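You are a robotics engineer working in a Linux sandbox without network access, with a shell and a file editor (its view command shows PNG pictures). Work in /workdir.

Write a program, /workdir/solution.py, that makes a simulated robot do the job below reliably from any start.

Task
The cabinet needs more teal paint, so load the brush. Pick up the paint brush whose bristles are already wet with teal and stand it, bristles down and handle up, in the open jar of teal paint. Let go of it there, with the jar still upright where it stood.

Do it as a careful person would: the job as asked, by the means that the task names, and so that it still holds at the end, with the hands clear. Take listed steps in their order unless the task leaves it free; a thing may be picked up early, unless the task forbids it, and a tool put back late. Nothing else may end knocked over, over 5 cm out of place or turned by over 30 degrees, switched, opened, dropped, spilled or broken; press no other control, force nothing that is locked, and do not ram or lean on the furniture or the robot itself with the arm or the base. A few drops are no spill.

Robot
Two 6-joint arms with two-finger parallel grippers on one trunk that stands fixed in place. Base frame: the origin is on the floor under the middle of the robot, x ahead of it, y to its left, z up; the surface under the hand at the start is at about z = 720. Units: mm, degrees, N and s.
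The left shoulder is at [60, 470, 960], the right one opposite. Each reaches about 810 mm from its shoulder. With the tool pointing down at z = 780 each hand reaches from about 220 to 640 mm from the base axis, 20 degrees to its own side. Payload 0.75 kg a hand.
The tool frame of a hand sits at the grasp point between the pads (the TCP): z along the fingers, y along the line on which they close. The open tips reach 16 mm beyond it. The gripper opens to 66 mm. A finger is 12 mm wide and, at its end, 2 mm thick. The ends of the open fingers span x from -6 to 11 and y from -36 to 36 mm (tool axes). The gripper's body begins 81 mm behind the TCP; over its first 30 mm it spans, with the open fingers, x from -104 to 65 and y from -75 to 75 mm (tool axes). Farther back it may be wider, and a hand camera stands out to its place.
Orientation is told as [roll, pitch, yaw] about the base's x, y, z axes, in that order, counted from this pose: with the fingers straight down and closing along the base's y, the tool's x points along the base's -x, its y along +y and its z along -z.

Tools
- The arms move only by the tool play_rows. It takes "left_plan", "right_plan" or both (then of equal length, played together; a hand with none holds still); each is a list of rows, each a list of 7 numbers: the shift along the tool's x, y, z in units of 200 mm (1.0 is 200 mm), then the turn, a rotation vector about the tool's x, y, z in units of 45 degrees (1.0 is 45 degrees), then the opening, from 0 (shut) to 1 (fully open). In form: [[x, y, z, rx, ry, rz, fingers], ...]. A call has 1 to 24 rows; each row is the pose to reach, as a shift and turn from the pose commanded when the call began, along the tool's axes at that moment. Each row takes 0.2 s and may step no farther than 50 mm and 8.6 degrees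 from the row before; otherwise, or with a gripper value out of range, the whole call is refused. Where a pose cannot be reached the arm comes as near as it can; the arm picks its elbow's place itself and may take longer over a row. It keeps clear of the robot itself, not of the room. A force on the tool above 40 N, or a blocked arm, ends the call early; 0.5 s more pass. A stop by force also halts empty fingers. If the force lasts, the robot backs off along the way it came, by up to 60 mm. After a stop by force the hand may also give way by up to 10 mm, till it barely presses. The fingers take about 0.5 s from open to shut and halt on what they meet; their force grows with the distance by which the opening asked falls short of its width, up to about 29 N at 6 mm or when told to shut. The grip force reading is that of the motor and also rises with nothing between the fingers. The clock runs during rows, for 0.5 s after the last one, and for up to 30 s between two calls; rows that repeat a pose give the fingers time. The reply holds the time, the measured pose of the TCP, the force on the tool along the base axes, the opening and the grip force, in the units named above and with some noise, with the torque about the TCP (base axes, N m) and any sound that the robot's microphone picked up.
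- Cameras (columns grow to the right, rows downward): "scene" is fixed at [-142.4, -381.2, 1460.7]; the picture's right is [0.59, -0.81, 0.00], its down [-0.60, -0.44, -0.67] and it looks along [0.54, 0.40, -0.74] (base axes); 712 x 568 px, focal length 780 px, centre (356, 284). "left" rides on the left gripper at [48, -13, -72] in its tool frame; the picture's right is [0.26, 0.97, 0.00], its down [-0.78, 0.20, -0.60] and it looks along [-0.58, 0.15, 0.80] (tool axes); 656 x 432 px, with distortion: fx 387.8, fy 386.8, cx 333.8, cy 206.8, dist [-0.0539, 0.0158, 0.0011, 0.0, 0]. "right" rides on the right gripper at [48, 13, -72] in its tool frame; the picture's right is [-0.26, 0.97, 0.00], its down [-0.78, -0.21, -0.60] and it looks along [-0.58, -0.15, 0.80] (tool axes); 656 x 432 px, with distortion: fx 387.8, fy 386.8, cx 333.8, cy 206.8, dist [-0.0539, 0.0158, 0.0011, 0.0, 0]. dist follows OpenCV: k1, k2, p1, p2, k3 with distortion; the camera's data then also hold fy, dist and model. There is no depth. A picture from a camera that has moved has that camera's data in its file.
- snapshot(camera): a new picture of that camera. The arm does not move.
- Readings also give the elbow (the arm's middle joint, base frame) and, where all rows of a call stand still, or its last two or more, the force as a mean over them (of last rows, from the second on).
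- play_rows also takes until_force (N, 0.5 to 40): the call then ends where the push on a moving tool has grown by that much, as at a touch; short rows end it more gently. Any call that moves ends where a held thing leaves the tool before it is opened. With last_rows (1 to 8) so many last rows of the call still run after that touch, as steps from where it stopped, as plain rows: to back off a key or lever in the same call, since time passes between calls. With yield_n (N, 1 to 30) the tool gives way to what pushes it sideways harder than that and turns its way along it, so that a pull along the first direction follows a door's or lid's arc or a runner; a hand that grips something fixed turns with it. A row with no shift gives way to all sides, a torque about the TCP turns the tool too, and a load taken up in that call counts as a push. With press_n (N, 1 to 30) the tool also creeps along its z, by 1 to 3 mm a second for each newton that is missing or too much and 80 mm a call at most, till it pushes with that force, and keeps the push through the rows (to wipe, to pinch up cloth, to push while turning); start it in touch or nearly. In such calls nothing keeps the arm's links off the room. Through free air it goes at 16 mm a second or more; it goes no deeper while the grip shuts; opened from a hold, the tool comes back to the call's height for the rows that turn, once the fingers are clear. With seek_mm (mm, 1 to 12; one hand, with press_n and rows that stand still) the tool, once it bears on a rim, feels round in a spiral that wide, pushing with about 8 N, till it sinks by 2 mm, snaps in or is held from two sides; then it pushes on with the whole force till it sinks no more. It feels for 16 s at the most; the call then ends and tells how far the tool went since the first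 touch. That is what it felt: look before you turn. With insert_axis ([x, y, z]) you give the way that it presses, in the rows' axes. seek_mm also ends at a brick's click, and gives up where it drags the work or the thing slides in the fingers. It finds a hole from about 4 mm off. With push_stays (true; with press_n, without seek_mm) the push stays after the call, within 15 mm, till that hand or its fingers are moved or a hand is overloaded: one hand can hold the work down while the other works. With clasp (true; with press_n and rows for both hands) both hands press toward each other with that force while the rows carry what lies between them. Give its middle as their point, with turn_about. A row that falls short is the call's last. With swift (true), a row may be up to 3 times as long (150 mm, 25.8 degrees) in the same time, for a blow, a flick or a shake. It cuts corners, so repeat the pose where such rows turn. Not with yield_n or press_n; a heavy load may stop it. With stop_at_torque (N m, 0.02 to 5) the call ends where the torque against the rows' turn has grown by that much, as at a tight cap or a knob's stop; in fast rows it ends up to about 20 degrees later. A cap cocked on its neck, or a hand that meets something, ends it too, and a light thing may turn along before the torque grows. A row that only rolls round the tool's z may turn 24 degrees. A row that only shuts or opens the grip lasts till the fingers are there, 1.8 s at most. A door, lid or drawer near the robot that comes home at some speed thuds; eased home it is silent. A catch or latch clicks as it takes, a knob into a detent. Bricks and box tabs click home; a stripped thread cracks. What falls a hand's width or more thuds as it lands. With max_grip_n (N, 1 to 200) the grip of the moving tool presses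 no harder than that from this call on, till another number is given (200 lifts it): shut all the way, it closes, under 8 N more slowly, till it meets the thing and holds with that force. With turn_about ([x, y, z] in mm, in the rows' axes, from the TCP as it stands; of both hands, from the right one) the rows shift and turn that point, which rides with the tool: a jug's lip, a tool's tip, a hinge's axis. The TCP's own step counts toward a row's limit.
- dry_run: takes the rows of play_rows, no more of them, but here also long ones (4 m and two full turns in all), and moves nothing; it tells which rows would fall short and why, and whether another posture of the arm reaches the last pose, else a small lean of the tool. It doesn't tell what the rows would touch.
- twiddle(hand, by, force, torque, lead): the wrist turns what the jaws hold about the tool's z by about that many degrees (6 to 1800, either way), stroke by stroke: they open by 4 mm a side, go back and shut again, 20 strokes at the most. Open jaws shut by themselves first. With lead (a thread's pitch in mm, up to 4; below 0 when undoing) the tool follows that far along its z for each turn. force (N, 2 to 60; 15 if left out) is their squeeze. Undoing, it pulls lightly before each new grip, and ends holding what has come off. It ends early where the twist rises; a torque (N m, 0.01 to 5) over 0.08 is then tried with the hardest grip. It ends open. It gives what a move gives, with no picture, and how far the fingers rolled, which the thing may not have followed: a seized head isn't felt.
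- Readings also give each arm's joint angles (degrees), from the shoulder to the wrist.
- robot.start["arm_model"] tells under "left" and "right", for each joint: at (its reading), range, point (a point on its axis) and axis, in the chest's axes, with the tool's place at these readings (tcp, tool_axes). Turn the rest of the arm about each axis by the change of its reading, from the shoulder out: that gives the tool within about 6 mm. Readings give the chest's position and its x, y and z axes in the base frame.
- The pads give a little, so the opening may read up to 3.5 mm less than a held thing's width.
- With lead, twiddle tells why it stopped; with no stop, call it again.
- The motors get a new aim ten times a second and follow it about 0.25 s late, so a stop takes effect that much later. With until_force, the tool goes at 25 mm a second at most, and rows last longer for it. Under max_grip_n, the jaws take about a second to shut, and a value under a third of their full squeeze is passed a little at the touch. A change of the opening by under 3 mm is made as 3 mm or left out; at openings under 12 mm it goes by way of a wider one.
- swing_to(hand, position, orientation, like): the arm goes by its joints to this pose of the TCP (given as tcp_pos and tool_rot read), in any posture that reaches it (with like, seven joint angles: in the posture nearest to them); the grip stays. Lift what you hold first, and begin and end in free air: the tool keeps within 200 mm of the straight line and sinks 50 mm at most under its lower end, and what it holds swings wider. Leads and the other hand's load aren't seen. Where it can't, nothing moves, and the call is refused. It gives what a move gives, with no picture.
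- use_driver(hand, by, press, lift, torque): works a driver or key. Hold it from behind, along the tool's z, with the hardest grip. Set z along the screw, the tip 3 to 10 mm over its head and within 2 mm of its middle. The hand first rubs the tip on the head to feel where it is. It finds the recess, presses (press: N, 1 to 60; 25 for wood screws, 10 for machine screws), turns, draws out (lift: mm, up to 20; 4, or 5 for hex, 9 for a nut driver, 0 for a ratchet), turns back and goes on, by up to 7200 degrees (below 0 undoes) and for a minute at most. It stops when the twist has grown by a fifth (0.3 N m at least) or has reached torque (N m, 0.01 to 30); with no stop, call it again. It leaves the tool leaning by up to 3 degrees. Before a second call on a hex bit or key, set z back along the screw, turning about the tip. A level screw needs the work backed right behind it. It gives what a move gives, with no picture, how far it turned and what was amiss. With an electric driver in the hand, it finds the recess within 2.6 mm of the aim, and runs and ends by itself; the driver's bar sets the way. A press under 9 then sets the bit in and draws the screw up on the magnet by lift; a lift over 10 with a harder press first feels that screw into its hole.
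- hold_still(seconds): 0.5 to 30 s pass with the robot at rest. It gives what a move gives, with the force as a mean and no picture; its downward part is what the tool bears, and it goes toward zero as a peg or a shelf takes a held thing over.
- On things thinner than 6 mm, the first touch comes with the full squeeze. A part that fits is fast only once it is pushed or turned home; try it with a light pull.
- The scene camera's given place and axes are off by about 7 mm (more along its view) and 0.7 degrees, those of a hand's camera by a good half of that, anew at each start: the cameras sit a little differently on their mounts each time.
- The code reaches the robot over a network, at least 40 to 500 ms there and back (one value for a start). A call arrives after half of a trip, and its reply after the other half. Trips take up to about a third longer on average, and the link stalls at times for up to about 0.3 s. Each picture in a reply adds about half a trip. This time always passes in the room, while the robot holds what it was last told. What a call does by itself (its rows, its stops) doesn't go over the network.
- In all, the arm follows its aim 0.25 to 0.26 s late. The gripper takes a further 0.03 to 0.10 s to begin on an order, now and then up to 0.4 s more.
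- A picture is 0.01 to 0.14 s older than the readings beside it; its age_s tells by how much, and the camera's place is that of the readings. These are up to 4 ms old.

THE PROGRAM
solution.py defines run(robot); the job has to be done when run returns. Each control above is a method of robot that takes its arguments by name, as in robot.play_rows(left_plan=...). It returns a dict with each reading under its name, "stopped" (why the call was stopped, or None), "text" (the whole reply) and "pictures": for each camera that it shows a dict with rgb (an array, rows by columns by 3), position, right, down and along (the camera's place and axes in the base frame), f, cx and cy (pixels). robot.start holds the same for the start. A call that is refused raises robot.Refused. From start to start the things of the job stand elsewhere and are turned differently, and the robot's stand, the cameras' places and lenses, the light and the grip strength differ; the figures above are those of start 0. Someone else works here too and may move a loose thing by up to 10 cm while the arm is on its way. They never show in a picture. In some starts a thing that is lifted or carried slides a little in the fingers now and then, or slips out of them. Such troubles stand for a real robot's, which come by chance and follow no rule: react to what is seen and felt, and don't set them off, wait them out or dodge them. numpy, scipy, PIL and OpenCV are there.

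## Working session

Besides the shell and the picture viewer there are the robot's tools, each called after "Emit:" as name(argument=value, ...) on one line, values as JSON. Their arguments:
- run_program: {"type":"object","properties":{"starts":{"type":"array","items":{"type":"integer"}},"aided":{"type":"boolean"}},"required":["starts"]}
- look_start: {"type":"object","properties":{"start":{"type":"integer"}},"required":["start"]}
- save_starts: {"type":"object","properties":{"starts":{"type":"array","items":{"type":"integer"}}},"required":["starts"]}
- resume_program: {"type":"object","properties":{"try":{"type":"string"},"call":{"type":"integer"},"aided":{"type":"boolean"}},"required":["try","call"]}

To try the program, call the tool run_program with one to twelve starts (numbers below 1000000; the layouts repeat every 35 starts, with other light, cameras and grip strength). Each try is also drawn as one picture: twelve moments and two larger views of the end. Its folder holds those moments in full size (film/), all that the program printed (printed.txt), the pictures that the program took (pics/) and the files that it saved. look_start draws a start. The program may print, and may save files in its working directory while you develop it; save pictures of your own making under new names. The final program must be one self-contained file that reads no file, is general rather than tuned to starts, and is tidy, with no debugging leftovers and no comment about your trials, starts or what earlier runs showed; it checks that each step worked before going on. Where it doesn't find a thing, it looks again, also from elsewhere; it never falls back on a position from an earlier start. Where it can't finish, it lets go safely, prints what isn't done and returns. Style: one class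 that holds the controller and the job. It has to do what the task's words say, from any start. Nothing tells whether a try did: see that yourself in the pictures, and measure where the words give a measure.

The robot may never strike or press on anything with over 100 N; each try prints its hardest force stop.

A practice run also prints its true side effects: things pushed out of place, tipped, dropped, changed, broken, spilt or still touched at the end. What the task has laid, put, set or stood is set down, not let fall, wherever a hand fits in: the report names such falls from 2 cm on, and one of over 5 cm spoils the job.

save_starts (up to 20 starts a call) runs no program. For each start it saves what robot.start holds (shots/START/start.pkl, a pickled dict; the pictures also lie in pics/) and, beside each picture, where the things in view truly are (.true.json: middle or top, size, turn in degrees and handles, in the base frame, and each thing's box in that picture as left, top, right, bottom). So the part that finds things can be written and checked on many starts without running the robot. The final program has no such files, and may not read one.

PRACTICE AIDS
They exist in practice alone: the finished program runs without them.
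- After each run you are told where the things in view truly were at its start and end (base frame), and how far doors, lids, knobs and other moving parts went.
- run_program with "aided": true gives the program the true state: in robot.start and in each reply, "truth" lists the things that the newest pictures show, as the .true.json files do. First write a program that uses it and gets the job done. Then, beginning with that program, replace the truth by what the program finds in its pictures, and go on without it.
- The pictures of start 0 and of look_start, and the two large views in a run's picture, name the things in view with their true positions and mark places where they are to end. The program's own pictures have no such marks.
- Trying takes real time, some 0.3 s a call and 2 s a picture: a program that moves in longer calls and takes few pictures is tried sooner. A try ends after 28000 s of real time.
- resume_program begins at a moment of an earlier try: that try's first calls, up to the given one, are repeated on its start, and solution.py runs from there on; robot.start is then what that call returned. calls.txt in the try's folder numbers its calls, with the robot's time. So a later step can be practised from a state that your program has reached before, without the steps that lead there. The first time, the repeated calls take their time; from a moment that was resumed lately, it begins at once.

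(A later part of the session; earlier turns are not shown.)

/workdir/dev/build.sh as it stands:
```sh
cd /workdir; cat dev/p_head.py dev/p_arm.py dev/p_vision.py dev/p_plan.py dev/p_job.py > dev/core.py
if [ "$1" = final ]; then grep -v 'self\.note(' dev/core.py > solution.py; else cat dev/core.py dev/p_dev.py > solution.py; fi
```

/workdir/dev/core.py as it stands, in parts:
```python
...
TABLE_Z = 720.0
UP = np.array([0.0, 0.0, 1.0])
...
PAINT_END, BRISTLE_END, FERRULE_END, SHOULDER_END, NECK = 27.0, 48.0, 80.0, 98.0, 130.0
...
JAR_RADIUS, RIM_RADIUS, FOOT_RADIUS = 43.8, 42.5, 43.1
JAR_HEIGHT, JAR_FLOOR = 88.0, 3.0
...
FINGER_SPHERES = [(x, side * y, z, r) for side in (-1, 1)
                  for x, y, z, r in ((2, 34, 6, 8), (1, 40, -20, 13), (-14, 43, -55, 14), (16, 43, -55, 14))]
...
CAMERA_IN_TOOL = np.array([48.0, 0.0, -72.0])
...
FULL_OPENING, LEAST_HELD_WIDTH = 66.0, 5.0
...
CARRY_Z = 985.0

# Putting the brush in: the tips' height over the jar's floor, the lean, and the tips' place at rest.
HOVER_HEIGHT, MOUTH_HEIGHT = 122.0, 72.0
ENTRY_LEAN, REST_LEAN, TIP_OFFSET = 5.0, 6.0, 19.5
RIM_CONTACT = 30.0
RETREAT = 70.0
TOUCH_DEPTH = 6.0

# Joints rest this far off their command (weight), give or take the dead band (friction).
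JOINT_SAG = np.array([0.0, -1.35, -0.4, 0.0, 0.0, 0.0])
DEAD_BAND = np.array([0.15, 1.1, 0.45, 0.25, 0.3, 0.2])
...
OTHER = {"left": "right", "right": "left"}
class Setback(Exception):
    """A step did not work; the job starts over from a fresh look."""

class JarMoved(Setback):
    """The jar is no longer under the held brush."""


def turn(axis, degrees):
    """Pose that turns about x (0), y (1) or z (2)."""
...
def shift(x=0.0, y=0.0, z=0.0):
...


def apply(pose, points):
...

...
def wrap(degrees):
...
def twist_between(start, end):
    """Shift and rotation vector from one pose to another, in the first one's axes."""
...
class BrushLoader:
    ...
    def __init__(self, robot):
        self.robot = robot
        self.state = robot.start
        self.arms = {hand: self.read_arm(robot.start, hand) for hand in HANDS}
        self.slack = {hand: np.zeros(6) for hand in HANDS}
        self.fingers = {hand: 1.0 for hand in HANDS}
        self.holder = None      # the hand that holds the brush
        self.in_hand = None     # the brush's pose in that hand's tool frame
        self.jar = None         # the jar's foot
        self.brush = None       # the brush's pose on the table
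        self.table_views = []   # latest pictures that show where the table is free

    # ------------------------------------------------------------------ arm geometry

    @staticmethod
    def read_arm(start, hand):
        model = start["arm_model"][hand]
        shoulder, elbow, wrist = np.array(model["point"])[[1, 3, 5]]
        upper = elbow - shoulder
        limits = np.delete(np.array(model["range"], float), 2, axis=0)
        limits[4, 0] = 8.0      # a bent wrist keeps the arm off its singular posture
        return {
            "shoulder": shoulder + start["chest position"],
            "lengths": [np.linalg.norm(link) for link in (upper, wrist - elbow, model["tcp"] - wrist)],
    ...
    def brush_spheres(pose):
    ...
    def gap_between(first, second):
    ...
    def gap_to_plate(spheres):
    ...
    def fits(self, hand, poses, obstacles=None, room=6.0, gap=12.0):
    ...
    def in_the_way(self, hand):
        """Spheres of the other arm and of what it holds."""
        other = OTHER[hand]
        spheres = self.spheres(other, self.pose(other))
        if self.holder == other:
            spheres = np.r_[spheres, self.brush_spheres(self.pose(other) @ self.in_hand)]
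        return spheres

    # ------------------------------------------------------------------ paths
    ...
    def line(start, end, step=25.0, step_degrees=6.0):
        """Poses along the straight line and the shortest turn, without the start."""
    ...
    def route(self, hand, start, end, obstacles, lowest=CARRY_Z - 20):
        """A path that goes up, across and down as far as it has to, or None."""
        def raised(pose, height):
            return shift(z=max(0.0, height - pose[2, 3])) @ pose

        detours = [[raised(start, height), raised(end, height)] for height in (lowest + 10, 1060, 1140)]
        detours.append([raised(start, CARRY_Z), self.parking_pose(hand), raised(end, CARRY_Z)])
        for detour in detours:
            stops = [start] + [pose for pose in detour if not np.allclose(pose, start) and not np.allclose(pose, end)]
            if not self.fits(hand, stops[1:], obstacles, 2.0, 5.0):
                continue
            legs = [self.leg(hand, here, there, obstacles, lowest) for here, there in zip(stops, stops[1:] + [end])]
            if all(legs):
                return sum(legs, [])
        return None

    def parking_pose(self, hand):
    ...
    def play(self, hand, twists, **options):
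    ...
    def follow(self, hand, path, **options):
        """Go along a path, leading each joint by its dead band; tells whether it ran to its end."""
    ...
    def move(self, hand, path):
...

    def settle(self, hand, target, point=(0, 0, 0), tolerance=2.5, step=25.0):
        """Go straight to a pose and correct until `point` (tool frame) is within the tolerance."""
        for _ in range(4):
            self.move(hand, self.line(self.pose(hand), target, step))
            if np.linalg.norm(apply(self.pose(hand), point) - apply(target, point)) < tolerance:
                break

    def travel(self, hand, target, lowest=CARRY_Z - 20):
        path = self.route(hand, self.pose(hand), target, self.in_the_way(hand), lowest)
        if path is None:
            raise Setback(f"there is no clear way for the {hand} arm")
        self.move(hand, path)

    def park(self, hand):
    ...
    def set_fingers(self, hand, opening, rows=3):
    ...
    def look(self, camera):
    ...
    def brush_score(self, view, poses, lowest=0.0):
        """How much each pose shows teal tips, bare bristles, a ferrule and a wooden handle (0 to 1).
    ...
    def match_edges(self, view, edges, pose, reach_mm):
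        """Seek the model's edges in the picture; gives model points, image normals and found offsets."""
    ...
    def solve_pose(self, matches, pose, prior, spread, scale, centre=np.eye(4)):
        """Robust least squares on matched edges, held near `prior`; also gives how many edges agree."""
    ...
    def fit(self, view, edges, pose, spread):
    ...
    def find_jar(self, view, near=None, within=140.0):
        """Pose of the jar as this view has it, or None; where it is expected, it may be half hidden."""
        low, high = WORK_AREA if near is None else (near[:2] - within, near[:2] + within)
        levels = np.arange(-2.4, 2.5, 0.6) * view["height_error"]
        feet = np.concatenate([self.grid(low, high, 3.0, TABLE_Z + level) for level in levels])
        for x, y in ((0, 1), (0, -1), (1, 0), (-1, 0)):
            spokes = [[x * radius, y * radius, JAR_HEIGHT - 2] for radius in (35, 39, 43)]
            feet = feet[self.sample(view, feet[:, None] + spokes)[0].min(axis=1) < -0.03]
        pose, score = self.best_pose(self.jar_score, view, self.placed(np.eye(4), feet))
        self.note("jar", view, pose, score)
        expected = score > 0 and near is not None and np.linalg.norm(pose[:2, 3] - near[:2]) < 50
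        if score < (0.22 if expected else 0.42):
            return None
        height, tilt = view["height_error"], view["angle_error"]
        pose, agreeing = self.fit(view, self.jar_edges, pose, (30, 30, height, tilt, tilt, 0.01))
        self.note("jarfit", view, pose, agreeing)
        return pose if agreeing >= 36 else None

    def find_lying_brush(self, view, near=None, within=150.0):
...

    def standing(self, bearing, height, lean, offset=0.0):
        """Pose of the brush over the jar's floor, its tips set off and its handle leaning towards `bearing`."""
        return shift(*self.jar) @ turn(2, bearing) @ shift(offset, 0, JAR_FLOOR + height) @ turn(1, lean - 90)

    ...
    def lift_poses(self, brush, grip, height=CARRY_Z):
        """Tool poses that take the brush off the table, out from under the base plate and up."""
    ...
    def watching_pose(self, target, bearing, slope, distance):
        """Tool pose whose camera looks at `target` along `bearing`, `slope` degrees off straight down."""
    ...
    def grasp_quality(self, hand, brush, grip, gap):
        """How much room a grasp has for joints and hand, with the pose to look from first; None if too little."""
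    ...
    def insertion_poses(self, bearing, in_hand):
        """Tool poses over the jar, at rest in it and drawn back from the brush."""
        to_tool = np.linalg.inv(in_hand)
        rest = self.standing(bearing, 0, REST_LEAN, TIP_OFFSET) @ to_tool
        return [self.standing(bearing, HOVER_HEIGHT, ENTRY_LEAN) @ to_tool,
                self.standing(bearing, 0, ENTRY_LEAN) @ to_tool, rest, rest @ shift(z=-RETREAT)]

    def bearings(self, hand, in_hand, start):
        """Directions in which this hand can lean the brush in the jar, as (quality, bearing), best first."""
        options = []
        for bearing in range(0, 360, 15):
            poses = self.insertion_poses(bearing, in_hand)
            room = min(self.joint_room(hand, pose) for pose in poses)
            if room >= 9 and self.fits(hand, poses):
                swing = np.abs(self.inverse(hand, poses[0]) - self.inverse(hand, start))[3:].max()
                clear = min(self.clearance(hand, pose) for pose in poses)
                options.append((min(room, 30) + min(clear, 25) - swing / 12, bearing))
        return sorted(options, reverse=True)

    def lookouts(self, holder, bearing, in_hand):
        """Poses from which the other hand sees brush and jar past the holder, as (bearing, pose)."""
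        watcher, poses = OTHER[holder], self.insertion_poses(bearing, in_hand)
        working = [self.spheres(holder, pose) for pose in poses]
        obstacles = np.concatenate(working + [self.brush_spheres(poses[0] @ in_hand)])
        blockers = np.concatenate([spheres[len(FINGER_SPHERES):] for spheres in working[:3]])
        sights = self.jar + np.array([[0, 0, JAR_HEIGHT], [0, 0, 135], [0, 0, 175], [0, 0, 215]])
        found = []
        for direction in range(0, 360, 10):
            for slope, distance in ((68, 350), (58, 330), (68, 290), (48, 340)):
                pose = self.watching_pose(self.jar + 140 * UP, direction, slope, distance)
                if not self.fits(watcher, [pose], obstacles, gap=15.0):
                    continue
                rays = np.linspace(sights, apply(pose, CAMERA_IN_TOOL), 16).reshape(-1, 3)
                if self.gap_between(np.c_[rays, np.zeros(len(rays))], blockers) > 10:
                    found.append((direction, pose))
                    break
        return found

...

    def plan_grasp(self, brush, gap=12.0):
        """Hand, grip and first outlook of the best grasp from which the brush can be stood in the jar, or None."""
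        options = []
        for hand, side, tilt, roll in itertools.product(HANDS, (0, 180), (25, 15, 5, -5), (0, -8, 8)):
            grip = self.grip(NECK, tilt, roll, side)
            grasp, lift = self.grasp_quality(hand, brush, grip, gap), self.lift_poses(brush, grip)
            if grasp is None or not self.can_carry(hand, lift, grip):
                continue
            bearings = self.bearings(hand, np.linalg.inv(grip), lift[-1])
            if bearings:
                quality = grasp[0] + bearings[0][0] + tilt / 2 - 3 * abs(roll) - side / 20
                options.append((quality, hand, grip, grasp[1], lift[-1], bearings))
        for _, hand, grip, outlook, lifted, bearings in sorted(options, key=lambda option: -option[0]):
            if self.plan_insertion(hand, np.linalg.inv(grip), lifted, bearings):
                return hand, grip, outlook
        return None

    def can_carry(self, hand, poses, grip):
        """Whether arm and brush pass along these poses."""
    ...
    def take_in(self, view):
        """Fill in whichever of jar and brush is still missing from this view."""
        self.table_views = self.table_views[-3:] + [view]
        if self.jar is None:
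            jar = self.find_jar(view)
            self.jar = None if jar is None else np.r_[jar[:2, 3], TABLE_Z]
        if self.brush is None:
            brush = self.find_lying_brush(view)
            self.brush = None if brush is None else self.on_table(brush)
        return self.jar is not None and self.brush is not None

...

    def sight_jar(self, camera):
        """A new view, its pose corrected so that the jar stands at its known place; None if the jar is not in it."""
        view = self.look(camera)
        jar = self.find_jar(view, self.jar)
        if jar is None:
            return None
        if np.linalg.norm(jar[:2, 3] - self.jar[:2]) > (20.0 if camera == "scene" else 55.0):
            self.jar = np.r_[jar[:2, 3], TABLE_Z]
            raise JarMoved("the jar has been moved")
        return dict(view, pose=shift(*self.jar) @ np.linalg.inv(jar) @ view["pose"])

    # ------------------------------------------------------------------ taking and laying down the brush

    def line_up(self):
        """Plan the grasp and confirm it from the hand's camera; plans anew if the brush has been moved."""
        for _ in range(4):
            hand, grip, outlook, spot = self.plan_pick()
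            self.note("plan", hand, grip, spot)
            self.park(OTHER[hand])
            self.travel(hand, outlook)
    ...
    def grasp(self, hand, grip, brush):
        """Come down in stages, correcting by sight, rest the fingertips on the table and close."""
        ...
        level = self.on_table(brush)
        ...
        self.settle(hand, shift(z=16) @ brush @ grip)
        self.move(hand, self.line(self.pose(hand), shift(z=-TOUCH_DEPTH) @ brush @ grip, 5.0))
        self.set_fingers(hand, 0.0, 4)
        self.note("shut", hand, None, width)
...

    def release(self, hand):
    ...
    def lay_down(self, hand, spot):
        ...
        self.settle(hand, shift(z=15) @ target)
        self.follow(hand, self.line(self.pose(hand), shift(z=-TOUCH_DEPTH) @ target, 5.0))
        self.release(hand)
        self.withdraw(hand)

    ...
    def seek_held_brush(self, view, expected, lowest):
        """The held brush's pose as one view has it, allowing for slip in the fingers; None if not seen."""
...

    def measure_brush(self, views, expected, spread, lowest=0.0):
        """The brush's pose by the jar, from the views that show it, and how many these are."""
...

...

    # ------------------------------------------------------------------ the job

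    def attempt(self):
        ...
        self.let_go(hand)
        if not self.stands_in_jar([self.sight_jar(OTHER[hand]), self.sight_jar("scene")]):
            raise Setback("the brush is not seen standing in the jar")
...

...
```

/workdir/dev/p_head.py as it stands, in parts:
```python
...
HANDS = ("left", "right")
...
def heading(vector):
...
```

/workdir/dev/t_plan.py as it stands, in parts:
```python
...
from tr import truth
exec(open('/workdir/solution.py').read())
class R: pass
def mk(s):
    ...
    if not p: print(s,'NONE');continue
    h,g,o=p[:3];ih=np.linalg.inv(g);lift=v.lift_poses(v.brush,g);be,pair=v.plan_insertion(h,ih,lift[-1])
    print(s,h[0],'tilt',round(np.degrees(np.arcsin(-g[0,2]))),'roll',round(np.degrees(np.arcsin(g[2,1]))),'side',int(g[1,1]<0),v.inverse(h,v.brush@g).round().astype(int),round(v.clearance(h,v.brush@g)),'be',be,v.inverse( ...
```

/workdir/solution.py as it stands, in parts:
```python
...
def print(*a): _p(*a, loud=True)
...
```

```bash
cd /workdir; python3 - <<'E'
def sub(path, old, new):
    s=open(path).read(); assert s.count(old)==1, (path, old, s.count(old)); open(path,'w').write(s.replace(old,new))
def between(path, a, b, new):
    s=open(path).read(); i=s.index(a); j=s.index(b,i) if b else len(s); open(path,'w').write(s[:i]+new+s[j:])

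H,A,V,P,J=['dev/p_%s.py'%n for n in ('head','arm','vision','plan','job')]
between(H,"# Putting the brush in","# Joints rest",'''# Putting the brush in: the tips' height over the jar's floor, the lean, and how far off the jar's middle
# the brush's axis passes the rim when it leans there. A steep brush stays put on the slippery floor.
HOVER_HEIGHT, MOUTH_HEIGHT = 122.0, 72.0
LEAN, RIM_CONTACT = 4.5, 28.0
RETREAT = 70.0
TOUCH_DEPTH = 6.0

''')
sub(H,'''        self.table_views = []   # latest pictures that show where the table is free
''','''        self.stood = None       # the brush's pose in the jar, once it may be there
        self.table_views = []   # latest pictures that show where the table is free
        self.jar_sights = {}    # for each camera: its pose, the jar's pose as it had it, and the edges it saw
''')

# ---- arm
sub(A,'''        """Spheres of the other arm and of what it holds."""
        other = OTHER[hand]
        spheres = self.spheres(other, self.pose(other))
        if self.holder == other:
            spheres = np.r_[spheres, self.brush_spheres(self.pose(other) @ self.in_hand)]
        return spheres
''','''        """Spheres of the other arm, and of the brush if that arm holds it or it stands in the jar."""
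        other = OTHER[hand]
        brush = self.pose(other) @ self.in_hand if self.holder == other else self.stood
        spheres = self.spheres(other, self.pose(other))
        return spheres if brush is None else np.r_[spheres, self.brush_spheres(brush)]
''')
sub(A,'''        detours.append([raised(start, CARRY_Z), self.parking_pose(hand), raised(end, CARRY_Z)])
''','''        detours += [[raised(start, lowest + 10)], [raised(end, lowest + 10)], []] * (min(start[2, 3], end[2, 3]) > 890)
        detours.append([raised(start, CARRY_Z), self.parking_pose(hand), raised(end, CARRY_Z)])
''')
between(A,"    def settle(self","    def travel(",'''    def ease_off(self, hand, push):
        """Take back a part of the command (base frame) that the hand could not follow."""
        rows = int(np.linalg.norm(push) / 20) + 1
        self.play(hand, np.linspace(0, np.r_[-push @ self.pose(hand)[:3, :3], 0, 0, 0], rows + 1)[1:])

    def settle(self, hand, target, point=(0, 0, 0), tolerance=2.5, step=25.0):
        """Go straight to a pose and correct until `point` (tool frame) is within the tolerance."""
        push = np.zeros(3)
        for _ in range(4):
            self.move(hand, self.line(self.pose(hand), target, step))
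            if np.linalg.norm(apply(self.pose(hand), point) - apply(target, point)) < tolerance:
                return
            push += (target - self.pose(hand))[:3, 3]
            if np.linalg.norm(push) > 25 or (push[2] < -5 and self.state[hand + "_force"][2] > 16):
                self.ease_off(hand, push)
                raise Setback(f"something is in the {hand} hand's way")

    def touch_down(self, hand, target):
        """Go down until the hand or its load rests on something at about `target`, and take the push off."""
        beyond = shift(z=-TOUCH_DEPTH) @ target
        if self.follow(hand, self.line(self.pose(hand), beyond, 4.0)):
            excess = max(0.0, self.state[hand + "_force"][2] - 8) / 3
            self.ease_off(hand, (beyond - self.pose(hand))[:3, 3] - (2 + excess) * UP)

''')

# ---- plan
between(P,"    def standing(self","    @staticmethod\n    def grip",'''    def standing(self, bearing, height, lean=LEAN, gap=None):
        """Pose of the brush over the jar's floor, leaning towards `bearing`: in the middle, or `gap` from the rim."""
        offset = 0.0 if gap is None else RIM_CONTACT - gap - (JAR_HEIGHT - JAR_FLOOR) * np.tan(np.radians(lean))
        return shift(*self.jar) @ turn(2, bearing) @ shift(offset, 0, JAR_FLOOR + height) @ turn(1, lean - 90)

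''')
between(P,"        rest = self.standing(bearing, 0, REST_LEAN","    def bearings",'''        rest = self.standing(bearing, 0, gap=0.0) @ to_tool
        return [self.standing(bearing, HOVER_HEIGHT) @ to_tool, self.standing(bearing, 0) @ to_tool,
                rest, rest @ shift(z=-RETREAT)]

''')
between(P,"    def lookouts(self","    def plan_grasp",'''    def lookouts(self, watcher, obstacles, blockers):
        """Poses from which a hand sees the jar and what is over it past the blockers, as (bearing, pose)."""
        over_jar = self.jar + np.outer([JAR_HEIGHT, 135, 175, 215], UP)
        found = []
        for direction in range(0, 360, 10):
            foot = self.jar - JAR_RADIUS * turn(2, direction)[:3, 0] + 10 * UP
            for slope, distance in ((68, 350), (58, 330), (68, 290), (48, 340)):
                pose = self.watching_pose(self.jar + 140 * UP, direction, slope, distance)
                if not self.fits(watcher, [pose], obstacles, gap=15.0):
                    continue
                rays = np.linspace(np.r_[over_jar, [foot]], apply(pose, CAMERA_IN_TOOL), 24).reshape(-1, 3)
                rays = np.c_[rays, np.zeros(len(rays))]
                if self.gap_between(rays, blockers) > 10 and self.gap_to_plate(rays) > 5:
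                    found.append((direction, pose))
                    break
        return found

    def lookout_pair(self, holder, bearing, in_hand):
        """Two lookouts well apart that the other hand can reach, the more sidelong one last; or None."""
        def face(direction):
            return abs(np.cos(np.radians(direction - bearing)))

        watcher, poses = OTHER[holder], self.insertion_poses(bearing, in_hand)
        working = [self.spheres(holder, pose) for pose in poses]
        obstacles = np.concatenate(working + [self.brush_spheres(poses[0] @ in_hand)])
        blockers = np.concatenate([spheres[len(FINGER_SPHERES):] for spheres in working[:3]])
        pairs = []
        for pair in itertools.combinations(self.lookouts(watcher, obstacles, blockers), 2):
            (first, first_pose), (last, last_pose) = sorted(pair, key=lambda lookout: -face(lookout[0]))
            apart = abs(wrap(first - last))
            if 30 <= apart <= 120:
                quality = min(apart, 60) / 40 - apart / 300 + min(face(first), 0.7) - abs(face(last) - 0.55)
                pairs.append((quality, [first_pose, last_pose]))
        for _, pair in sorted(pairs, key=lambda option: -option[0])[:5]:
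            stops = [self.parking_pose(watcher), *pair, self.parking_pose(watcher)]
            if all(self.route(watcher, here, there, obstacles) for here, there in zip(stops, stops[1:])):
                return pair
        return None

    def plan_insertion(self, hand, in_hand, start, bearings):
        """The first of these bearings to which the brush can be carried and watched, with its lookouts; or None."""
        parked = self.spheres(OTHER[hand], self.parking_pose(OTHER[hand]))
        for _, bearing in bearings[:6]:
            if self.route(hand, start, self.insertion_poses(bearing, in_hand)[0], parked):
                pair = self.lookout_pair(hand, bearing, in_hand)
                if pair:
                    return bearing, pair
        return None

''')

# ---- vision
sub(V,'''        """Pose of the jar as this view has it, or None; where it is expected, it may be half hidden."""
''','''        """Pose of the jar as this view has it, and how many edges agree; where expected, it may be half hidden."""
''')
sub(V,'''        if score < (0.22 if expected else 0.42):
            return None
''','''        if score < (0.25 if expected else 0.42):
            return None, 0
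''')
sub(V,"        return pose if agreeing >= 36 else None\n","        return (pose, agreeing) if agreeing >= 36 else (None, 0)\n")

# ---- job
sub(J,"            jar = self.find_jar(view)\n","            jar, _ = self.find_jar(view)\n")
between(J,"    def sight_jar(self","    # ------------------------------------------------------------------ taking and laying",'''    def sight_jar(self, camera):
        """A new view, its pose corrected so that the jar stands at its known place; None if the jar is not in it."""
        view = self.look(camera)
        eye, jar, seen = self.jar_sights.get(camera, (np.zeros((4, 4)), None, 0))
        agreeing = 0
        if np.allclose(eye, view["pose"], atol=2.0):
            jar, agreeing = self.fit(view, self.jar_edges, jar, (3, 3, 0.5, 0.1, 0.1, 0.01))
            self.note("jarrefit", view, jar, agreeing)
        if agreeing < max(30, 0.6 * seen):
            jar, agreeing = self.find_jar(view, self.jar)
            if jar is None:
                return None
            self.jar_sights[camera] = view["pose"], jar, agreeing
        if np.linalg.norm(jar[:2, 3] - self.jar[:2]) > (20.0 if camera == "scene" else 55.0):
            self.jar, self.jar_sights = np.r_[jar[:2, 3], TABLE_Z], {}
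            raise Setback("the jar is not where it was seen before")
        return dict(view, pose=shift(*self.jar) @ np.linalg.inv(jar) @ view["pose"])

''')
sub(H,'''class JarMoved(Setback):
    """The jar is no longer under the held brush."""


''','')
sub(J,'''        self.move(hand, self.line(self.pose(hand), shift(z=-TOUCH_DEPTH) @ brush @ grip, 5.0))
''','''        self.touch_down(hand, brush @ grip)
''')
sub(J,'''        self.follow(hand, self.line(self.pose(hand), shift(z=-TOUCH_DEPTH) @ target, 5.0))
''','''        self.touch_down(hand, target)
''')
between(J,"    def measure_brush(self","    # ------------------------------------------------------------------ the job",'''    def fit_held_brush(self, seeds, expected, spread, lowest):
        """The pose that suits all views, starting from a guess for each, and how many edges agree with it."""
        edges, centre = partial(self.brush_edges, lowest=lowest), shift(x=NECK)
        matches = [self.match_edges(view, edges, seed, 6.0) for view, seed in seeds]
        pose, agreeing = seeds[0][1], 0
        for scale, reach_mm in ((12.0, None), (4.0, 4.5), (2.0, 3.0), (1.2, 3.0), (1.0, None)):
            pose, agreeing = self.solve_pose(matches, pose, expected, np.array(spread, float), scale, centre)
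            if reach_mm:
                matches = [self.match_edges(view, edges, pose, reach_mm) for view, _ in seeds]
        self.note("joint", [view for view, _ in seeds], pose, (agreeing, twist_between(expected @ centre, pose @ centre)))
        return pose, agreeing

    def measure_brush(self, hand, views, spread, lowest=0.0):
        """Renew the brush's pose in the hand: where it was expected, unless the views show it better elsewhere."""
        expected, views = self.pose(hand) @ self.in_hand, [view for view in views if view]
        if all(view["name"] == "scene" for view in views):
            raise Setback("the watching hand does not see the jar")
        pose, agreeing = self.fit_held_brush([(view, expected) for view in views], expected, spread, lowest)
        seeds = [(view, self.seek_held_brush(view, expected, lowest)) for view in views]
        seeds = [(view, seed) for view, seed in seeds if seed is not None]
        if seeds:
            slid, _ = self.fit_held_brush(seeds, expected, SLIP_SPREAD, lowest)
            slid, count = self.fit_held_brush([(view, slid) for view in views], expected, SLIP_SPREAD, lowest)
            if count > 1.15 * agreeing:
                pose, agreeing = slid, count
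        if not seeds or agreeing < 30:
            raise Setback("the held brush is not seen")
        self.in_hand = np.linalg.inv(self.pose(hand)) @ pose
        return pose

    def hover(self, hand):
        """Carry the brush over the jar and measure from two sides how it sits in the hand."""
        watcher = OTHER[hand]
        bearings = sorted(self.bearings(hand, self.in_hand, self.pose(hand)),
                          key=lambda option: any(abs(wrap(option[1] - tried)) < 20 for tried in self.tried_bearings))
        plan = self.plan_insertion(hand, self.in_hand, self.pose(hand), bearings)
        if plan is None:
            raise Setback("the hand cannot bring the brush over the jar")
        bearing, lookouts = plan
        self.tried_bearings.append(bearing)
        self.park(watcher)
        self.sight_jar("scene")
        self.travel(hand, self.insertion_poses(bearing, self.in_hand)[0])
        views = []
        for lookout in lookouts:
            self.travel(watcher, lookout)
            views.append(self.sight_jar(watcher))
        views.append(self.sight_jar("scene"))
        if sum(view is not None for view in views) < 2:
            raise Setback("the jar is not seen from two sides")
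        self.measure_brush(hand, views, SLIP_SPREAD)
        return bearing

    def steer(self, hand, target, lowest, tolerance, step=12.0):
        """Move and look until the brush's head is at `target`; gives by how much it misses in the end."""
        head = np.array([[0, 0, 0], [FERRULE_END, 0, 0]])
        for _ in range(4):
            self.settle(hand, target @ np.linalg.inv(self.in_hand), apply(self.in_hand, head.mean(axis=0)),
                        tolerance * 0.6, step)
            pose = self.measure_brush(hand, [self.sight_jar(OTHER[hand]), self.sight_jar("scene")], SWAY_SPREAD, lowest)
            miss = np.linalg.norm((apply(pose, head) - apply(target, head)) * [1, 1, 0.6], axis=1).max()
            self.note("stage", hand, pose, (lowest, miss))
            if miss < tolerance:
                break
        if miss > 9:
            raise Setback("the brush does not go where it is steered")

    def lower_in(self, hand, bearing):
        """Lower the brush into the jar in stages, looking after each, and set it on the floor beside the rim."""
        self.steer(hand, self.standing(bearing, HOVER_HEIGHT - 14), 0.0, 7.0)
        self.steer(hand, self.standing(bearing, MOUTH_HEIGHT), PAINT_END + 2, 6.0)
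        self.steer(hand, self.standing(bearing, 14, gap=9.0), FERRULE_END, 5.0)
        self.steer(hand, self.standing(bearing, 7, gap=1.5), FERRULE_END, 2.5, 4.0)
        self.note("peek", hand, None, "at rim")
        self.touch_down(hand, self.standing(bearing, 2, gap=1.0) @ np.linalg.inv(self.in_hand))
        self.note("peek", hand, None, "down")

    def let_go(self, hand):
        self.stood = self.pose(hand) @ self.in_hand
        self.release(hand)
        self.note("peek", hand, None, "released")
        self.move(hand, self.line(self.pose(hand), self.pose(hand) @ shift(z=-RETREAT), 12.0))
        self.set_fingers(hand, FULL_OPENING)

    def stands_in_jar(self, hand):
        """Whether this hand's camera, and the scene if it can, show the upright jar with a handle rising out of it."""
        views = [self.sight_jar(hand), self.sight_jar("scene")]
        if views[0] is None:
            return False
        poses = np.array([self.standing(bearing, height, lean, gap) for bearing in range(0, 360, 4)
                          for lean in range(0, 44, 2) for height, gap in ((0, 0), (8, 0), (0, 6))])
        scores = np.min([self.brush_score(view, poses, SHOULDER_END) for view in views if view], axis=0)
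        self.note("stands", [view for view in views if view], poses[scores.argmax()], scores.max())
        if scores.max() < 0.5:
            return False
        self.stood = poses[scores.argmax()]
        return True

''')
sub(J,'''        if not self.stands_in_jar([self.sight_jar(OTHER[hand]), self.sight_jar("scene")]):''','''        if not self.stands_in_jar(OTHER[hand]):''')
sub(H,'''RETREAT = 70.0
''','''RETREAT = 70.0

# How far the held brush may be off where it is expected (its own axes): by slip, or by the arm's play alone.
SLIP_SPREAD, SWAY_SPREAD = (15, 12, 15, 4, 20, 6), (3, 4, 4, 1, 2.5, 2)
''')
sub(H,'''        self.jar_sights = {} ''','''        self.tried_bearings = []
        self.jar_sights = {} ''')
sub('dev/t_plan.py','be,pair=v.plan_insertion(h,ih,lift[-1])','be,pair=v.plan_insertion(h,ih,lift[-1],v.bearings(h,ih,lift[-1]))')
sub('dev/t_plan.py',"solution.py","dev/core.py")
E
sh dev/build.sh; python3 dev/t_plan.py
```

```text
Traceback (most recent call last):
  File "<stdin>", line 15, in <module>
  File "<stdin>", line 2, in sub
AssertionError: ('dev/p_head.py', '        self.table_views = []   # latest pictures that show where the table is free\n', 0)
Traceback (most recent call last):
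  File "/workdir/dev/t_plan.py", line 13, in <module>
    v=mk(s);t=time.time();p=v.plan_grasp(v.brush)
                            ~~~~~~~~~~~~^^^^^^^^^
  File "<string>", line 749, in plan_grasp
  File "<string>", line 690, in bearings
  File "<string>", line 682, in insertion_poses
NameError: name 'REST_LEAN' is not defined
```

```bash
cd /workdir; grep -n "class BrushLoader\|class JarMoved\|self.table_views = \[\]" dev/p_*.py; ls /tmp/bash_jobs.$UID/ | tail -3; ls /tmp/bash_jobs.$UID/$(ls -t /tmp/bash_jobs.$UID | sed -n 2p)
```

```text
dev/p_arm.py:4:class BrushLoader:
dev/p_arm.py:17:        self.table_views = []   # latest pictures that show where the table is free
dev/p_head.py:68:class JarMoved(Setback):
dev/p_job.py:17:        self.table_views = []
3de4cdbdcc21
3de4cdbdcc21
```

```bash
cd /workdir; cat > dev/ed.py <<'E'
H,A,V,P,J=['dev/p_%s.py'%n for n in ('head','arm','vision','plan','job')]
_T={}
def _get(p):
    if p not in _T: _T[p]=open(p).read()
    return _T[p]
def sub(path, old, new):
    s=_get(path)
    if s.count(old)!=1: print('!!! SKIPPED',path,repr(old[:70]),s.count(old)); return
    _T[path]=s.replace(old,new); open(path,'w').write(_T[path])
def between(path, a, b, new):
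    s=_get(path)
    try: i=s.index(a); j=s.index(b,i) if b else len(s)
    except ValueError: print('!!! SKIPPED',path,repr(a[:60]),repr(b)); return
    _T[path]=s[:i]+new+s[j:]; open(path,'w').write(_T[path])
E
python3 - <<'E'
exec(open('dev/ed.py').read())
sub(A,'''        self.table_views = []   # latest pictures that show where the table is free
''','''        self.stood = None       # the brush's pose in the jar, once it may be there
        self.table_views = []   # latest pictures that show where the table is free
        self.jar_sights = {}    # for each camera: its pose, the jar's pose as it had it, and the edges it saw
        self.tried_bearings = []
''')

# ---- arm
sub(A,'''        """Spheres of the other arm and of what it holds."""
        other = OTHER[hand]
        spheres = self.spheres(other, self.pose(other))
        if self.holder == other:
            spheres = np.r_[spheres, self.brush_spheres(self.pose(other) @ self.in_hand)]
        return spheres
''','''        """Spheres of the other arm, and of the brush if that arm holds it or it stands in the jar."""
        other = OTHER[hand]
        brush = self.pose(other) @ self.in_hand if self.holder == other else self.stood
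        spheres = self.spheres(other, self.pose(other))
        return spheres if brush is None else np.r_[spheres, self.brush_spheres(brush)]
''')
sub(A,'''        detours.append([raised(start, CARRY_Z), self.parking_pose(hand), raised(end, CARRY_Z)])
''','''        if min(start[2, 3], end[2, 3]) > 890:
            detours += [[raised(start, lowest + 10)], [raised(end, lowest + 10)], []]
        detours.append([raised(start, CARRY_Z), self.parking_pose(hand), raised(end, CARRY_Z)])
''')
between(A,"    def settle(self","    def travel(",'''    def ease_off(self, hand, push):
        """Take back a part of the command (base frame) that the hand could not follow."""
        rows = int(np.linalg.norm(push) / 20) + 1
        self.play(hand, np.linspace(0, np.r_[-push @ self.pose(hand)[:3, :3], 0, 0, 0], rows + 1)[1:])

    def settle(self, hand, target, point=(0, 0, 0), tolerance=2.5, step=25.0):
        """Go straight to a pose and correct until `point` (tool frame) is within the tolerance."""
        push = np.zeros(3)
        for _ in range(4):
            self.move(hand, self.line(self.pose(hand), target, step))
            if np.linalg.norm(apply(self.pose(hand), point) - apply(target, point)) < tolerance:
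                return
            push += (target - self.pose(hand))[:3, 3]
            if np.linalg.norm(push) > 25 or (push[2] < -5 and self.state[hand + "_force"][2] > 16):
                self.ease_off(hand, push)
                raise Setback(f"something is in the {hand} hand's way")

    def touch_down(self, hand, target):
        """Go down until the hand or its load rests on something at about `target`, and take the push off."""
        beyond = shift(z=-TOUCH_DEPTH) @ target
        if self.follow(hand, self.line(self.pose(hand), beyond, 4.0)):
            excess = max(0.0, self.state[hand + "_force"][2] - 8) / 3
            self.ease_off(hand, (beyond - self.pose(hand))[:3, 3] - (2 + excess) * UP)
            self.note("follow", hand, target, 0)

''')

# ---- plan
between(P,"    def standing(self","    @staticmethod\n    def grip",'''    def standing(self, bearing, height, lean=LEAN, gap=None):
        """Pose of the brush over the jar's floor, leaning towards `bearing`: in the middle, or `gap` from the rim."""
        offset = 0.0 if gap is None else RIM_CONTACT - gap - (JAR_HEIGHT - JAR_FLOOR) * np.tan(np.radians(lean))
        return shift(*self.jar) @ turn(2, bearing) @ shift(offset, 0, JAR_FLOOR + height) @ turn(1, lean - 90)

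''')
between(P,"        rest = self.standing(bearing, 0, REST_LEAN","    def bearings",'''        rest = self.standing(bearing, 0, gap=0.0) @ to_tool
        return [self.standing(bearing, HOVER_HEIGHT) @ to_tool, self.standing(bearing, 0) @ to_tool,
                rest, rest @ shift(z=-RETREAT)]

''')
between(P,"    def lookouts(self","    def plan_grasp",'''    def lookouts(self, watcher, obstacles, blockers):
        """Poses from which a hand sees the jar and what is over it past the blockers, as (bearing, pose)."""
        over_jar = self.jar + np.outer([JAR_HEIGHT, 135, 175, 215], UP)
        found = []
        for direction in range(0, 360, 10):
            foot = self.jar - JAR_RADIUS * turn(2, direction)[:3, 0] + 10 * UP
            for slope, distance in ((68, 350), (58, 330), (68, 290), (48, 340)):
                pose = self.watching_pose(self.jar + 140 * UP, direction, slope, distance)
                if not self.fits(watcher, [pose], obstacles, gap=15.0):
                    continue
                rays = np.linspace(np.r_[over_jar, [foot]], apply(pose, CAMERA_IN_TOOL), 24).reshape(-1, 3)
                rays = np.c_[rays, np.zeros(len(rays))]
                if self.gap_between(rays, blockers) > 10 and self.gap_to_plate(rays) > 5:
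                    found.append((direction, pose))
                    break
        return found

    def lookout_pair(self, holder, bearing, in_hand):
        """Two lookouts well apart that the other hand can reach, the more sidelong one last; or None."""
        def face(direction):
            return abs(np.cos(np.radians(direction - bearing)))

        watcher, poses = OTHER[holder], self.insertion_poses(bearing, in_hand)
        working = [self.spheres(holder, pose) for pose in poses]
        obstacles = np.concatenate(working + [self.brush_spheres(poses[0] @ in_hand)])
        blockers = np.concatenate([spheres[len(FINGER_SPHERES):] for spheres in working[:3]])
        pairs = []
        for pair in itertools.combinations(self.lookouts(watcher, obstacles, blockers), 2):
            (first, first_pose), (last, last_pose) = sorted(pair, key=lambda lookout: -face(lookout[0]))
            apart = abs(wrap(first - last))
            if 30 <= apart <= 120:
                quality = min(apart, 60) / 40 - apart / 300 + min(face(first), 0.7) - abs(face(last) - 0.55)
                pairs.append((quality, [first_pose, last_pose]))
        for _, pair in sorted(pairs, key=lambda option: -option[0])[:5]:
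            stops = [self.parking_pose(watcher), *pair, self.parking_pose(watcher)]
            if all(self.route(watcher, here, there, obstacles) for here, there in zip(stops, stops[1:])):
                return pair
        return None

    def plan_insertion(self, hand, in_hand, start, bearings):
        """The first of these bearings to which the brush can be carried and watched, with its lookouts; or None."""
        parked = self.spheres(OTHER[hand], self.parking_pose(OTHER[hand]))
        for _, bearing in bearings[:6]:
            if self.route(hand, start, self.insertion_poses(bearing, in_hand)[0], parked):
                pair = self.lookout_pair(hand, bearing, in_hand)
                if pair:
                    return bearing, pair
        return None

''')

# ---- vision
sub(V,'''        """Pose of the jar as this view has it, or None; where it is expected, it may be half hidden."""
''','''        """Pose of the jar as this view has it, and how many edges agree; where expected, it may be half hidden."""
''')
sub(V,'''        if score < (0.22 if expected else 0.42):
            return None
''','''        if score < (0.25 if expected else 0.42):
            return None, 0
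''')
sub(V,"        return pose if agreeing >= 36 else None\n","        return (pose, agreeing) if agreeing >= 36 else (None, 0)\n")

# ---- job
sub(J,"            jar = self.find_jar(view)\n","            jar, _ = self.find_jar(view)\n")
between(J,"    def sight_jar(self","    # ------------------------------------------------------------------ taking and laying",'''    def sight_jar(self, camera):
        """A new view, its pose corrected so that the jar stands at its known place; None if the jar is not in it."""
        view = self.look(camera)
        eye, jar, seen = self.jar_sights.get(camera, (np.zeros((4, 4)), None, 0))
        agreeing = 0
        if np.linalg.norm(eye - view["pose"]) < 1.0:
            jar, agreeing = self.fit(view, self.jar_edges, jar, (3, 3, 0.5, 0.1, 0.1, 0.01))
            self.note("jarrefit", view, jar, agreeing)
        if agreeing < max(30, 0.6 * seen):
            jar, agreeing = self.find_jar(view, self.jar)
            if jar is None:
                return None
            self.jar_sights[camera] = view["pose"], jar, agreeing
        if np.linalg.norm(jar[:2, 3] - self.jar[:2]) > (20.0 if camera == "scene" else 55.0):
            self.jar, self.jar_sights = np.r_[jar[:2, 3], TABLE_Z], {}
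            raise Setback("the jar is not where it was seen before")
        return dict(view, pose=shift(*self.jar) @ np.linalg.inv(jar) @ view["pose"])

''')
sub(H,'''class JarMoved(Setback):
    """The jar is no longer under the held brush."""


''','')
sub(J,'''        self.move(hand, self.line(self.pose(hand), shift(z=-TOUCH_DEPTH) @ brush @ grip, 5.0))
''','''        self.touch_down(hand, brush @ grip)
''')
sub(J,'''        self.follow(hand, self.line(self.pose(hand), shift(z=-TOUCH_DEPTH) @ target, 5.0))
''','''        self.touch_down(hand, target)
''')
between(J,"    def measure_brush(self","    # ------------------------------------------------------------------ the job",'''    def fit_held_brush(self, seeds, expected, spread, lowest):
        """The pose that suits all views, starting from a guess for each, and how many edges agree with it."""
        edges, centre = partial(self.brush_edges, lowest=lowest), shift(x=NECK)
        matches = [self.match_edges(view, edges, seed, 6.0) for view, seed in seeds]
        pose, agreeing = seeds[0][1], 0
        for scale, reach_mm in ((12.0, None), (4.0, 4.5), (2.0, 3.0), (1.2, 3.0), (1.0, None)):
            pose, agreeing = self.solve_pose(matches, pose, expected, np.array(spread, float), scale, centre)
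            if reach_mm:
                matches = [self.match_edges(view, edges, pose, reach_mm) for view, _ in seeds]
        self.note("joint", [view for view, _ in seeds], pose, (agreeing, twist_between(expected @ centre, pose @ centre)))
        return pose, agreeing

    def measure_brush(self, hand, views, spread, lowest=0.0):
        """Renew the brush's pose in the hand: where it was expected, unless the views show it better elsewhere."""
        expected, views = self.pose(hand) @ self.in_hand, [view for view in views if view]
        if all(view["name"] == "scene" for view in views):
            raise Setback("the watching hand does not see the jar")
        pose, agreeing = self.fit_held_brush([(view, expected) for view in views], expected, spread, lowest)
        seeds = [(view, self.seek_held_brush(view, expected, lowest)) for view in views]
        seeds = [(view, seed) for view, seed in seeds if seed is not None]
        if seeds:
            slid, _ = self.fit_held_brush(seeds, expected, SLIP_SPREAD, lowest)
            slid, count = self.fit_held_brush([(view, slid) for view in views], expected, SLIP_SPREAD, lowest)
            if count > 1.15 * agreeing:
                pose, agreeing = slid, count
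        if not seeds or agreeing < 30:
            raise Setback("the held brush is not seen")
        self.in_hand = np.linalg.inv(self.pose(hand)) @ pose
        return pose

    def hover(self, hand):
        """Carry the brush over the jar and measure from two sides how it sits in the hand."""
        watcher = OTHER[hand]
        self.park(watcher)
        self.sight_jar("scene")
        bearings = sorted(self.bearings(hand, self.in_hand, self.pose(hand)),
                          key=lambda option: any(abs(wrap(option[1] - tried)) < 20 for tried in self.tried_bearings))
        plan = self.plan_insertion(hand, self.in_hand, self.pose(hand), bearings)
        if plan is None:
            raise Setback("the hand cannot bring the brush over the jar")
        bearing, lookouts = plan
        self.tried_bearings.append(bearing)
        self.travel(hand, self.insertion_poses(bearing, self.in_hand)[0])
        views = []
        for lookout in lookouts:
            self.travel(watcher, lookout)
            views.append(self.sight_jar(watcher))
        views.append(self.sight_jar("scene"))
        if sum(view is not None for view in views) < 2:
            raise Setback("the jar is not seen from two sides")
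        self.measure_brush(hand, views, SLIP_SPREAD)
        return bearing

    def steer(self, hand, target, lowest, tolerance, step=12.0):
        """Move and look until the brush's head is at `target`."""
        head = np.array([[0, 0, 0], [FERRULE_END, 0, 0]])
        for _ in range(4):
            self.settle(hand, target @ np.linalg.inv(self.in_hand), apply(self.in_hand, head.mean(axis=0)),
                        tolerance * 0.6, step)
            pose = self.measure_brush(hand, [self.sight_jar(OTHER[hand]), self.sight_jar("scene")], SWAY_SPREAD, lowest)
            miss = np.linalg.norm((apply(pose, head) - apply(target, head)) * [1, 1, 0.6], axis=1).max()
            self.note("stage", hand, pose, (lowest, miss))
            if miss < tolerance:
                break
        if miss > 9:
            raise Setback("the brush does not go where it is steered")

    def lower_in(self, hand, bearing):
        """Lower the brush into the jar in stages, looking after each, and set it on the floor beside the rim."""
        self.steer(hand, self.standing(bearing, HOVER_HEIGHT - 14), 0.0, 7.0)
        self.steer(hand, self.standing(bearing, MOUTH_HEIGHT), PAINT_END + 2, 6.0)
        self.steer(hand, self.standing(bearing, 14, gap=9.0), FERRULE_END, 5.0)
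        self.steer(hand, self.standing(bearing, 7, gap=1.5), FERRULE_END, 2.5, 4.0)
        self.note("peek", hand, None, "at rim")
        self.touch_down(hand, self.standing(bearing, 2, gap=1.0) @ np.linalg.inv(self.in_hand))
        self.note("peek", hand, None, "down")

    def let_go(self, hand):
        self.stood = self.pose(hand) @ self.in_hand
        self.release(hand)
        self.note("peek", hand, None, "released")
        self.move(hand, self.line(self.pose(hand), self.pose(hand) @ shift(z=-RETREAT), 12.0))
        self.set_fingers(hand, FULL_OPENING)

    def stands_in_jar(self, hand):
        """Whether this hand's camera, and the scene if it can, show the upright jar with a handle rising out of it."""
        views = [self.sight_jar(hand), self.sight_jar("scene")]
        if views[0] is None:
            return False
        poses = np.array([self.standing(bearing, height, lean, gap) for bearing in range(0, 360, 4)
                          for lean in range(0, 44, 2) for height, gap in ((0, 0), (8, 0), (0, 6))])
        scores = np.min([self.brush_score(view, poses, SHOULDER_END) for view in views if view], axis=0)
        self.note("stands", [view for view in views if view], poses[scores.argmax()], scores.max())
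        if scores.max() < 0.5:
            return False
        self.stood = poses[scores.argmax()]
        return True

''')
sub(J,'''        if not self.stands_in_jar([self.sight_jar(OTHER[hand]), self.sight_jar("scene")]):''','''        if not self.stands_in_jar(OTHER[hand]):''')
sub(H,'''RETREAT = 70.0
TOUCH_DEPTH = 6.0
''','''RETREAT = 70.0
TOUCH_DEPTH = 6.0

# How far the held brush may be off where it is expected (its own axes): by slip, or by the arm's play alone.
SLIP_SPREAD, SWAY_SPREAD = (15, 12, 15, 4, 20, 6), (3, 4, 4, 1, 2.5, 2)
''')
sub('dev/t_plan.py','be,pair=v.plan_insertion(h,ih,lift[-1])','be,pair=v.plan_insertion(h,ih,lift[-1],v.bearings(h,ih,lift[-1]))')
sub('dev/t_plan.py',"/workdir/solution.py","/workdir/dev/core.py")
E
sh dev/build.sh; time python3 dev/t_plan.py
```

```text
0 r tilt 25 roll 0 side 0 [  62   45   91  -31   26 -122] 24 be 135 [  18   14  107   51   95 -130] [-40, -100] 1.0s
1 r tilt 25 roll -8 side 1 [ 57  59  60  27  47 -84] 23 be 330 [ 70  31  80 -62  81 -70] [-90, -120] 0.3s
2 l tilt 25 roll 0 side 0 [50 52 75  5 78 10] 24 be 345 [ 74  38  68 -65  55  89] [120, 50] 0.4s
3 l tilt 15 roll 0 side 1 [ 42  36 106   5  23 -12] 44 be 225 [48 39 74 73 80 69] [40, 100] 0.4s
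4 l tilt 15 roll 0 side 0 [ 44  32 117  11  18 156] 45 be 330 [ 72  44  63 -80  40  93] [110, 30] 0.4s
5 r tilt 25 roll 0 side 0 [ 57  48  83  28  30 125] 24 be 345 [ 63  28  85 -66  69 105] [-80, -110] 0.8s
6 l tilt 15 roll 8 side 1 [ 56  26 129 -44  21  72] 28 be 255 [57 34 82 85 52 72] [70, 130] 0.3s
7 l tilt 25 roll 0 side 0 [46 55 68 22 73 47] 24 be 345 [ 71  45  55 -61  56  81] [120, 50] 0.5s
8 l tilt 15 roll 0 side 1 [ 54  48  80 -17  57 114] 44 be 255 [46 34 83 84 54 71] [80, 20] 0.8s
9 l tilt 25 roll 0 side 0 [ 28  27 133  68  25  48] 24 be 330 [ 72  37  69 -63  41  80] [140, 80] 0.5s
10 l tilt 25 roll -8 side 1 [  36   25  137   96   18 -119] 32 be 225 [54 35 74 65 66 81] [50, 110] 0.4s
11 NONE
12 l tilt 25 roll 0 side 0 [ 60  44  93 -14  66 -23] 24 be 225 [ 53  39  65  62  77 -99] [40, 100] 0.5s
13 l tilt 25 roll 0 side 0 [35 50 80 16 72 30] 24 be 255 [ 57  24  92  73  43 -97] [70, 130] 0.5s
14 NONE
15 l tilt 25 roll 0 side 0 [ 16  33 117  49  32  64] 24 be 330 [ 76   8 117 -84  39 109] [140, 80] 0.6s
16 l tilt 25 roll 0 side 0 [38 52 75  6 78 11] 24 be 240 [ 59  37  69  65  57 -90] [60, 120] 0.4s
17 l tilt 25 roll 0 side 0 [ 61  56  67 -25  68 -58] 24 be 255 [ 49  42  60  62  55 -84] [80, 20] 0.6s
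18 r tilt 25 roll 0 side 0 [45 56 66 30 56 86] 24 be 15 [ 52  47  51 -53  41  65] [-50, -90] 0.3s
19 NONE
20 r tilt 15 roll 0 side 1 [59 54 67  0 44  0] 44 be 120 [ 13   5 129  65  88  43] [-60, -120] 0.5s
21 l tilt 25 roll 8 side 0 [ 25  23 145 113  20  43] 25 be 315 [ 79  22  94 -75  37  95] [140, 80] 0.4s
22 r tilt 15 roll 0 side 1 [63 40 97  2 28 -6] 19 be 75 [29 38 75 85 43 77] [-100, -40] 0.3s
23 r tilt 15 roll 8 side 0 [48 60 55 16 73 31] 46 be 105 [   9   17  110   66   89 -129] [-90, -30] 0.5s
24 l tilt 25 roll 0 side 0 [44 57 65  3 83  7] 24 be 255 [  54   20   97   75   44 -100] [70, 130] 0.4s
25 r tilt 25 roll 0 side 0 [  63   54   71  -19   34 -140] 24 be 135 [  28   26   88   56   92 -119] [-40, -100] 0.8s
26 NONE
27 l tilt 25 roll 0 side 0 [ 36  39 104  43  36  75] 24 be 330 [ 75  40  64 -62  44  79] [150, 90] 0.5s
28 l tilt 25 roll 0 side 0 [33 53 73 27 64 59] 24 be 330 [ 62  41  62 -56  34  67] [110, 40] 0.4s
29 l tilt 15 roll 8 side 1 [ 62  41  95  -4  27 -19] 38 be 315 [  72   49   55  -69   19 -105] [140, 80] 0.5s
30 l tilt 15 roll 0 side 0 [28 55 66  4 73 14] 45 be 0 [ 77  38  74 -76  71 107] [130, 60] 0.4s
31 l tilt 25 roll 0 side 0 [ 65  46  88 -18  66 -33] 24 be 315 [ 81  47  51 -52  40  64] [140, 80] 0.7s
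32 l tilt 25 roll 0 side 0 [45 44 92  0 69  0] 18 be 345 [ 68  20  97 -74  46 101] [120, 50] 0.3s
33 NONE
34 l tilt 25 roll 0 side 0 [38 54 72 24 69 51] 24 be 345 [ 77  41  61 -63  59  87] [120, 50] 0.5s
real	0m15.999s
user	0m15.984s
sys	0m0.112s
```

```bash
cd /workdir; cat > dev/t_lo.py <<'E'
import sys; sys.path.insert(0,'dev')
from t_plan import *
for s in map(int,sys.argv[1:]):
    v=mk(s); print('==',s,'jar',v.jar,'neck',apply(v.brush,[NECK,0,0]).round(),'yaw',round(heading(v.brush[:3,0])))
    for hand,side,tilt,roll in itertools.product(HANDS,(0,180),(25,15,5,-5),(0,-8,8)):
        grip=v.grip(NECK,tilt,roll,side); g=v.grasp_quality(hand,v.brush,grip,12.); lift=v.lift_poses(v.brush,grip)
        if g is None or not v.can_carry(hand,lift,grip) or roll: continue
        ih=np.linalg.inv(grip); bs=v.bearings(hand,ih,lift[-1]); print(hand,side,tilt,roll,[b for _,b in bs])
        for _,b in bs[:6]:
            poses=v.insertion_poses(b,ih); w=[v.spheres(hand,p) for p in poses]; ob=np.concatenate(w+[v.brush_spheres(poses[0]@ih)]); bl=np.concatenate([x[8:] for x in w[:3]])
            print('   ',b,[d for d,_ in v.lookouts(OTHER[hand],ob,bl)], bool(v.route(hand,lift[-1],poses[0],None)))
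E
python3 dev/t_lo.py 11 14 19 | head -70
```

```text
== 11 jar [ 358. -286.  720.] neck [ 441. -100.  727.] yaw 15
right 0 5 0 []
right 0 -5 0 []
right 180 5 0 []
right 180 -5 0 []
== 14 jar [414. -48. 720.] neck [460.  89. 727.] yaw -15
left 0 -5 0 []
left 180 -5 0 []
== 19 jar [ 296. -251.  720.] neck [290.  -5. 727.] yaw 44
left 0 25 0 []
left 0 15 0 []
left 0 5 0 []
left 0 -5 0 []
left 180 25 0 []
left 180 15 0 []
left 180 5 0 []
right 0 5 0 []
right 0 -5 0 []
right 180 5 0 []
```

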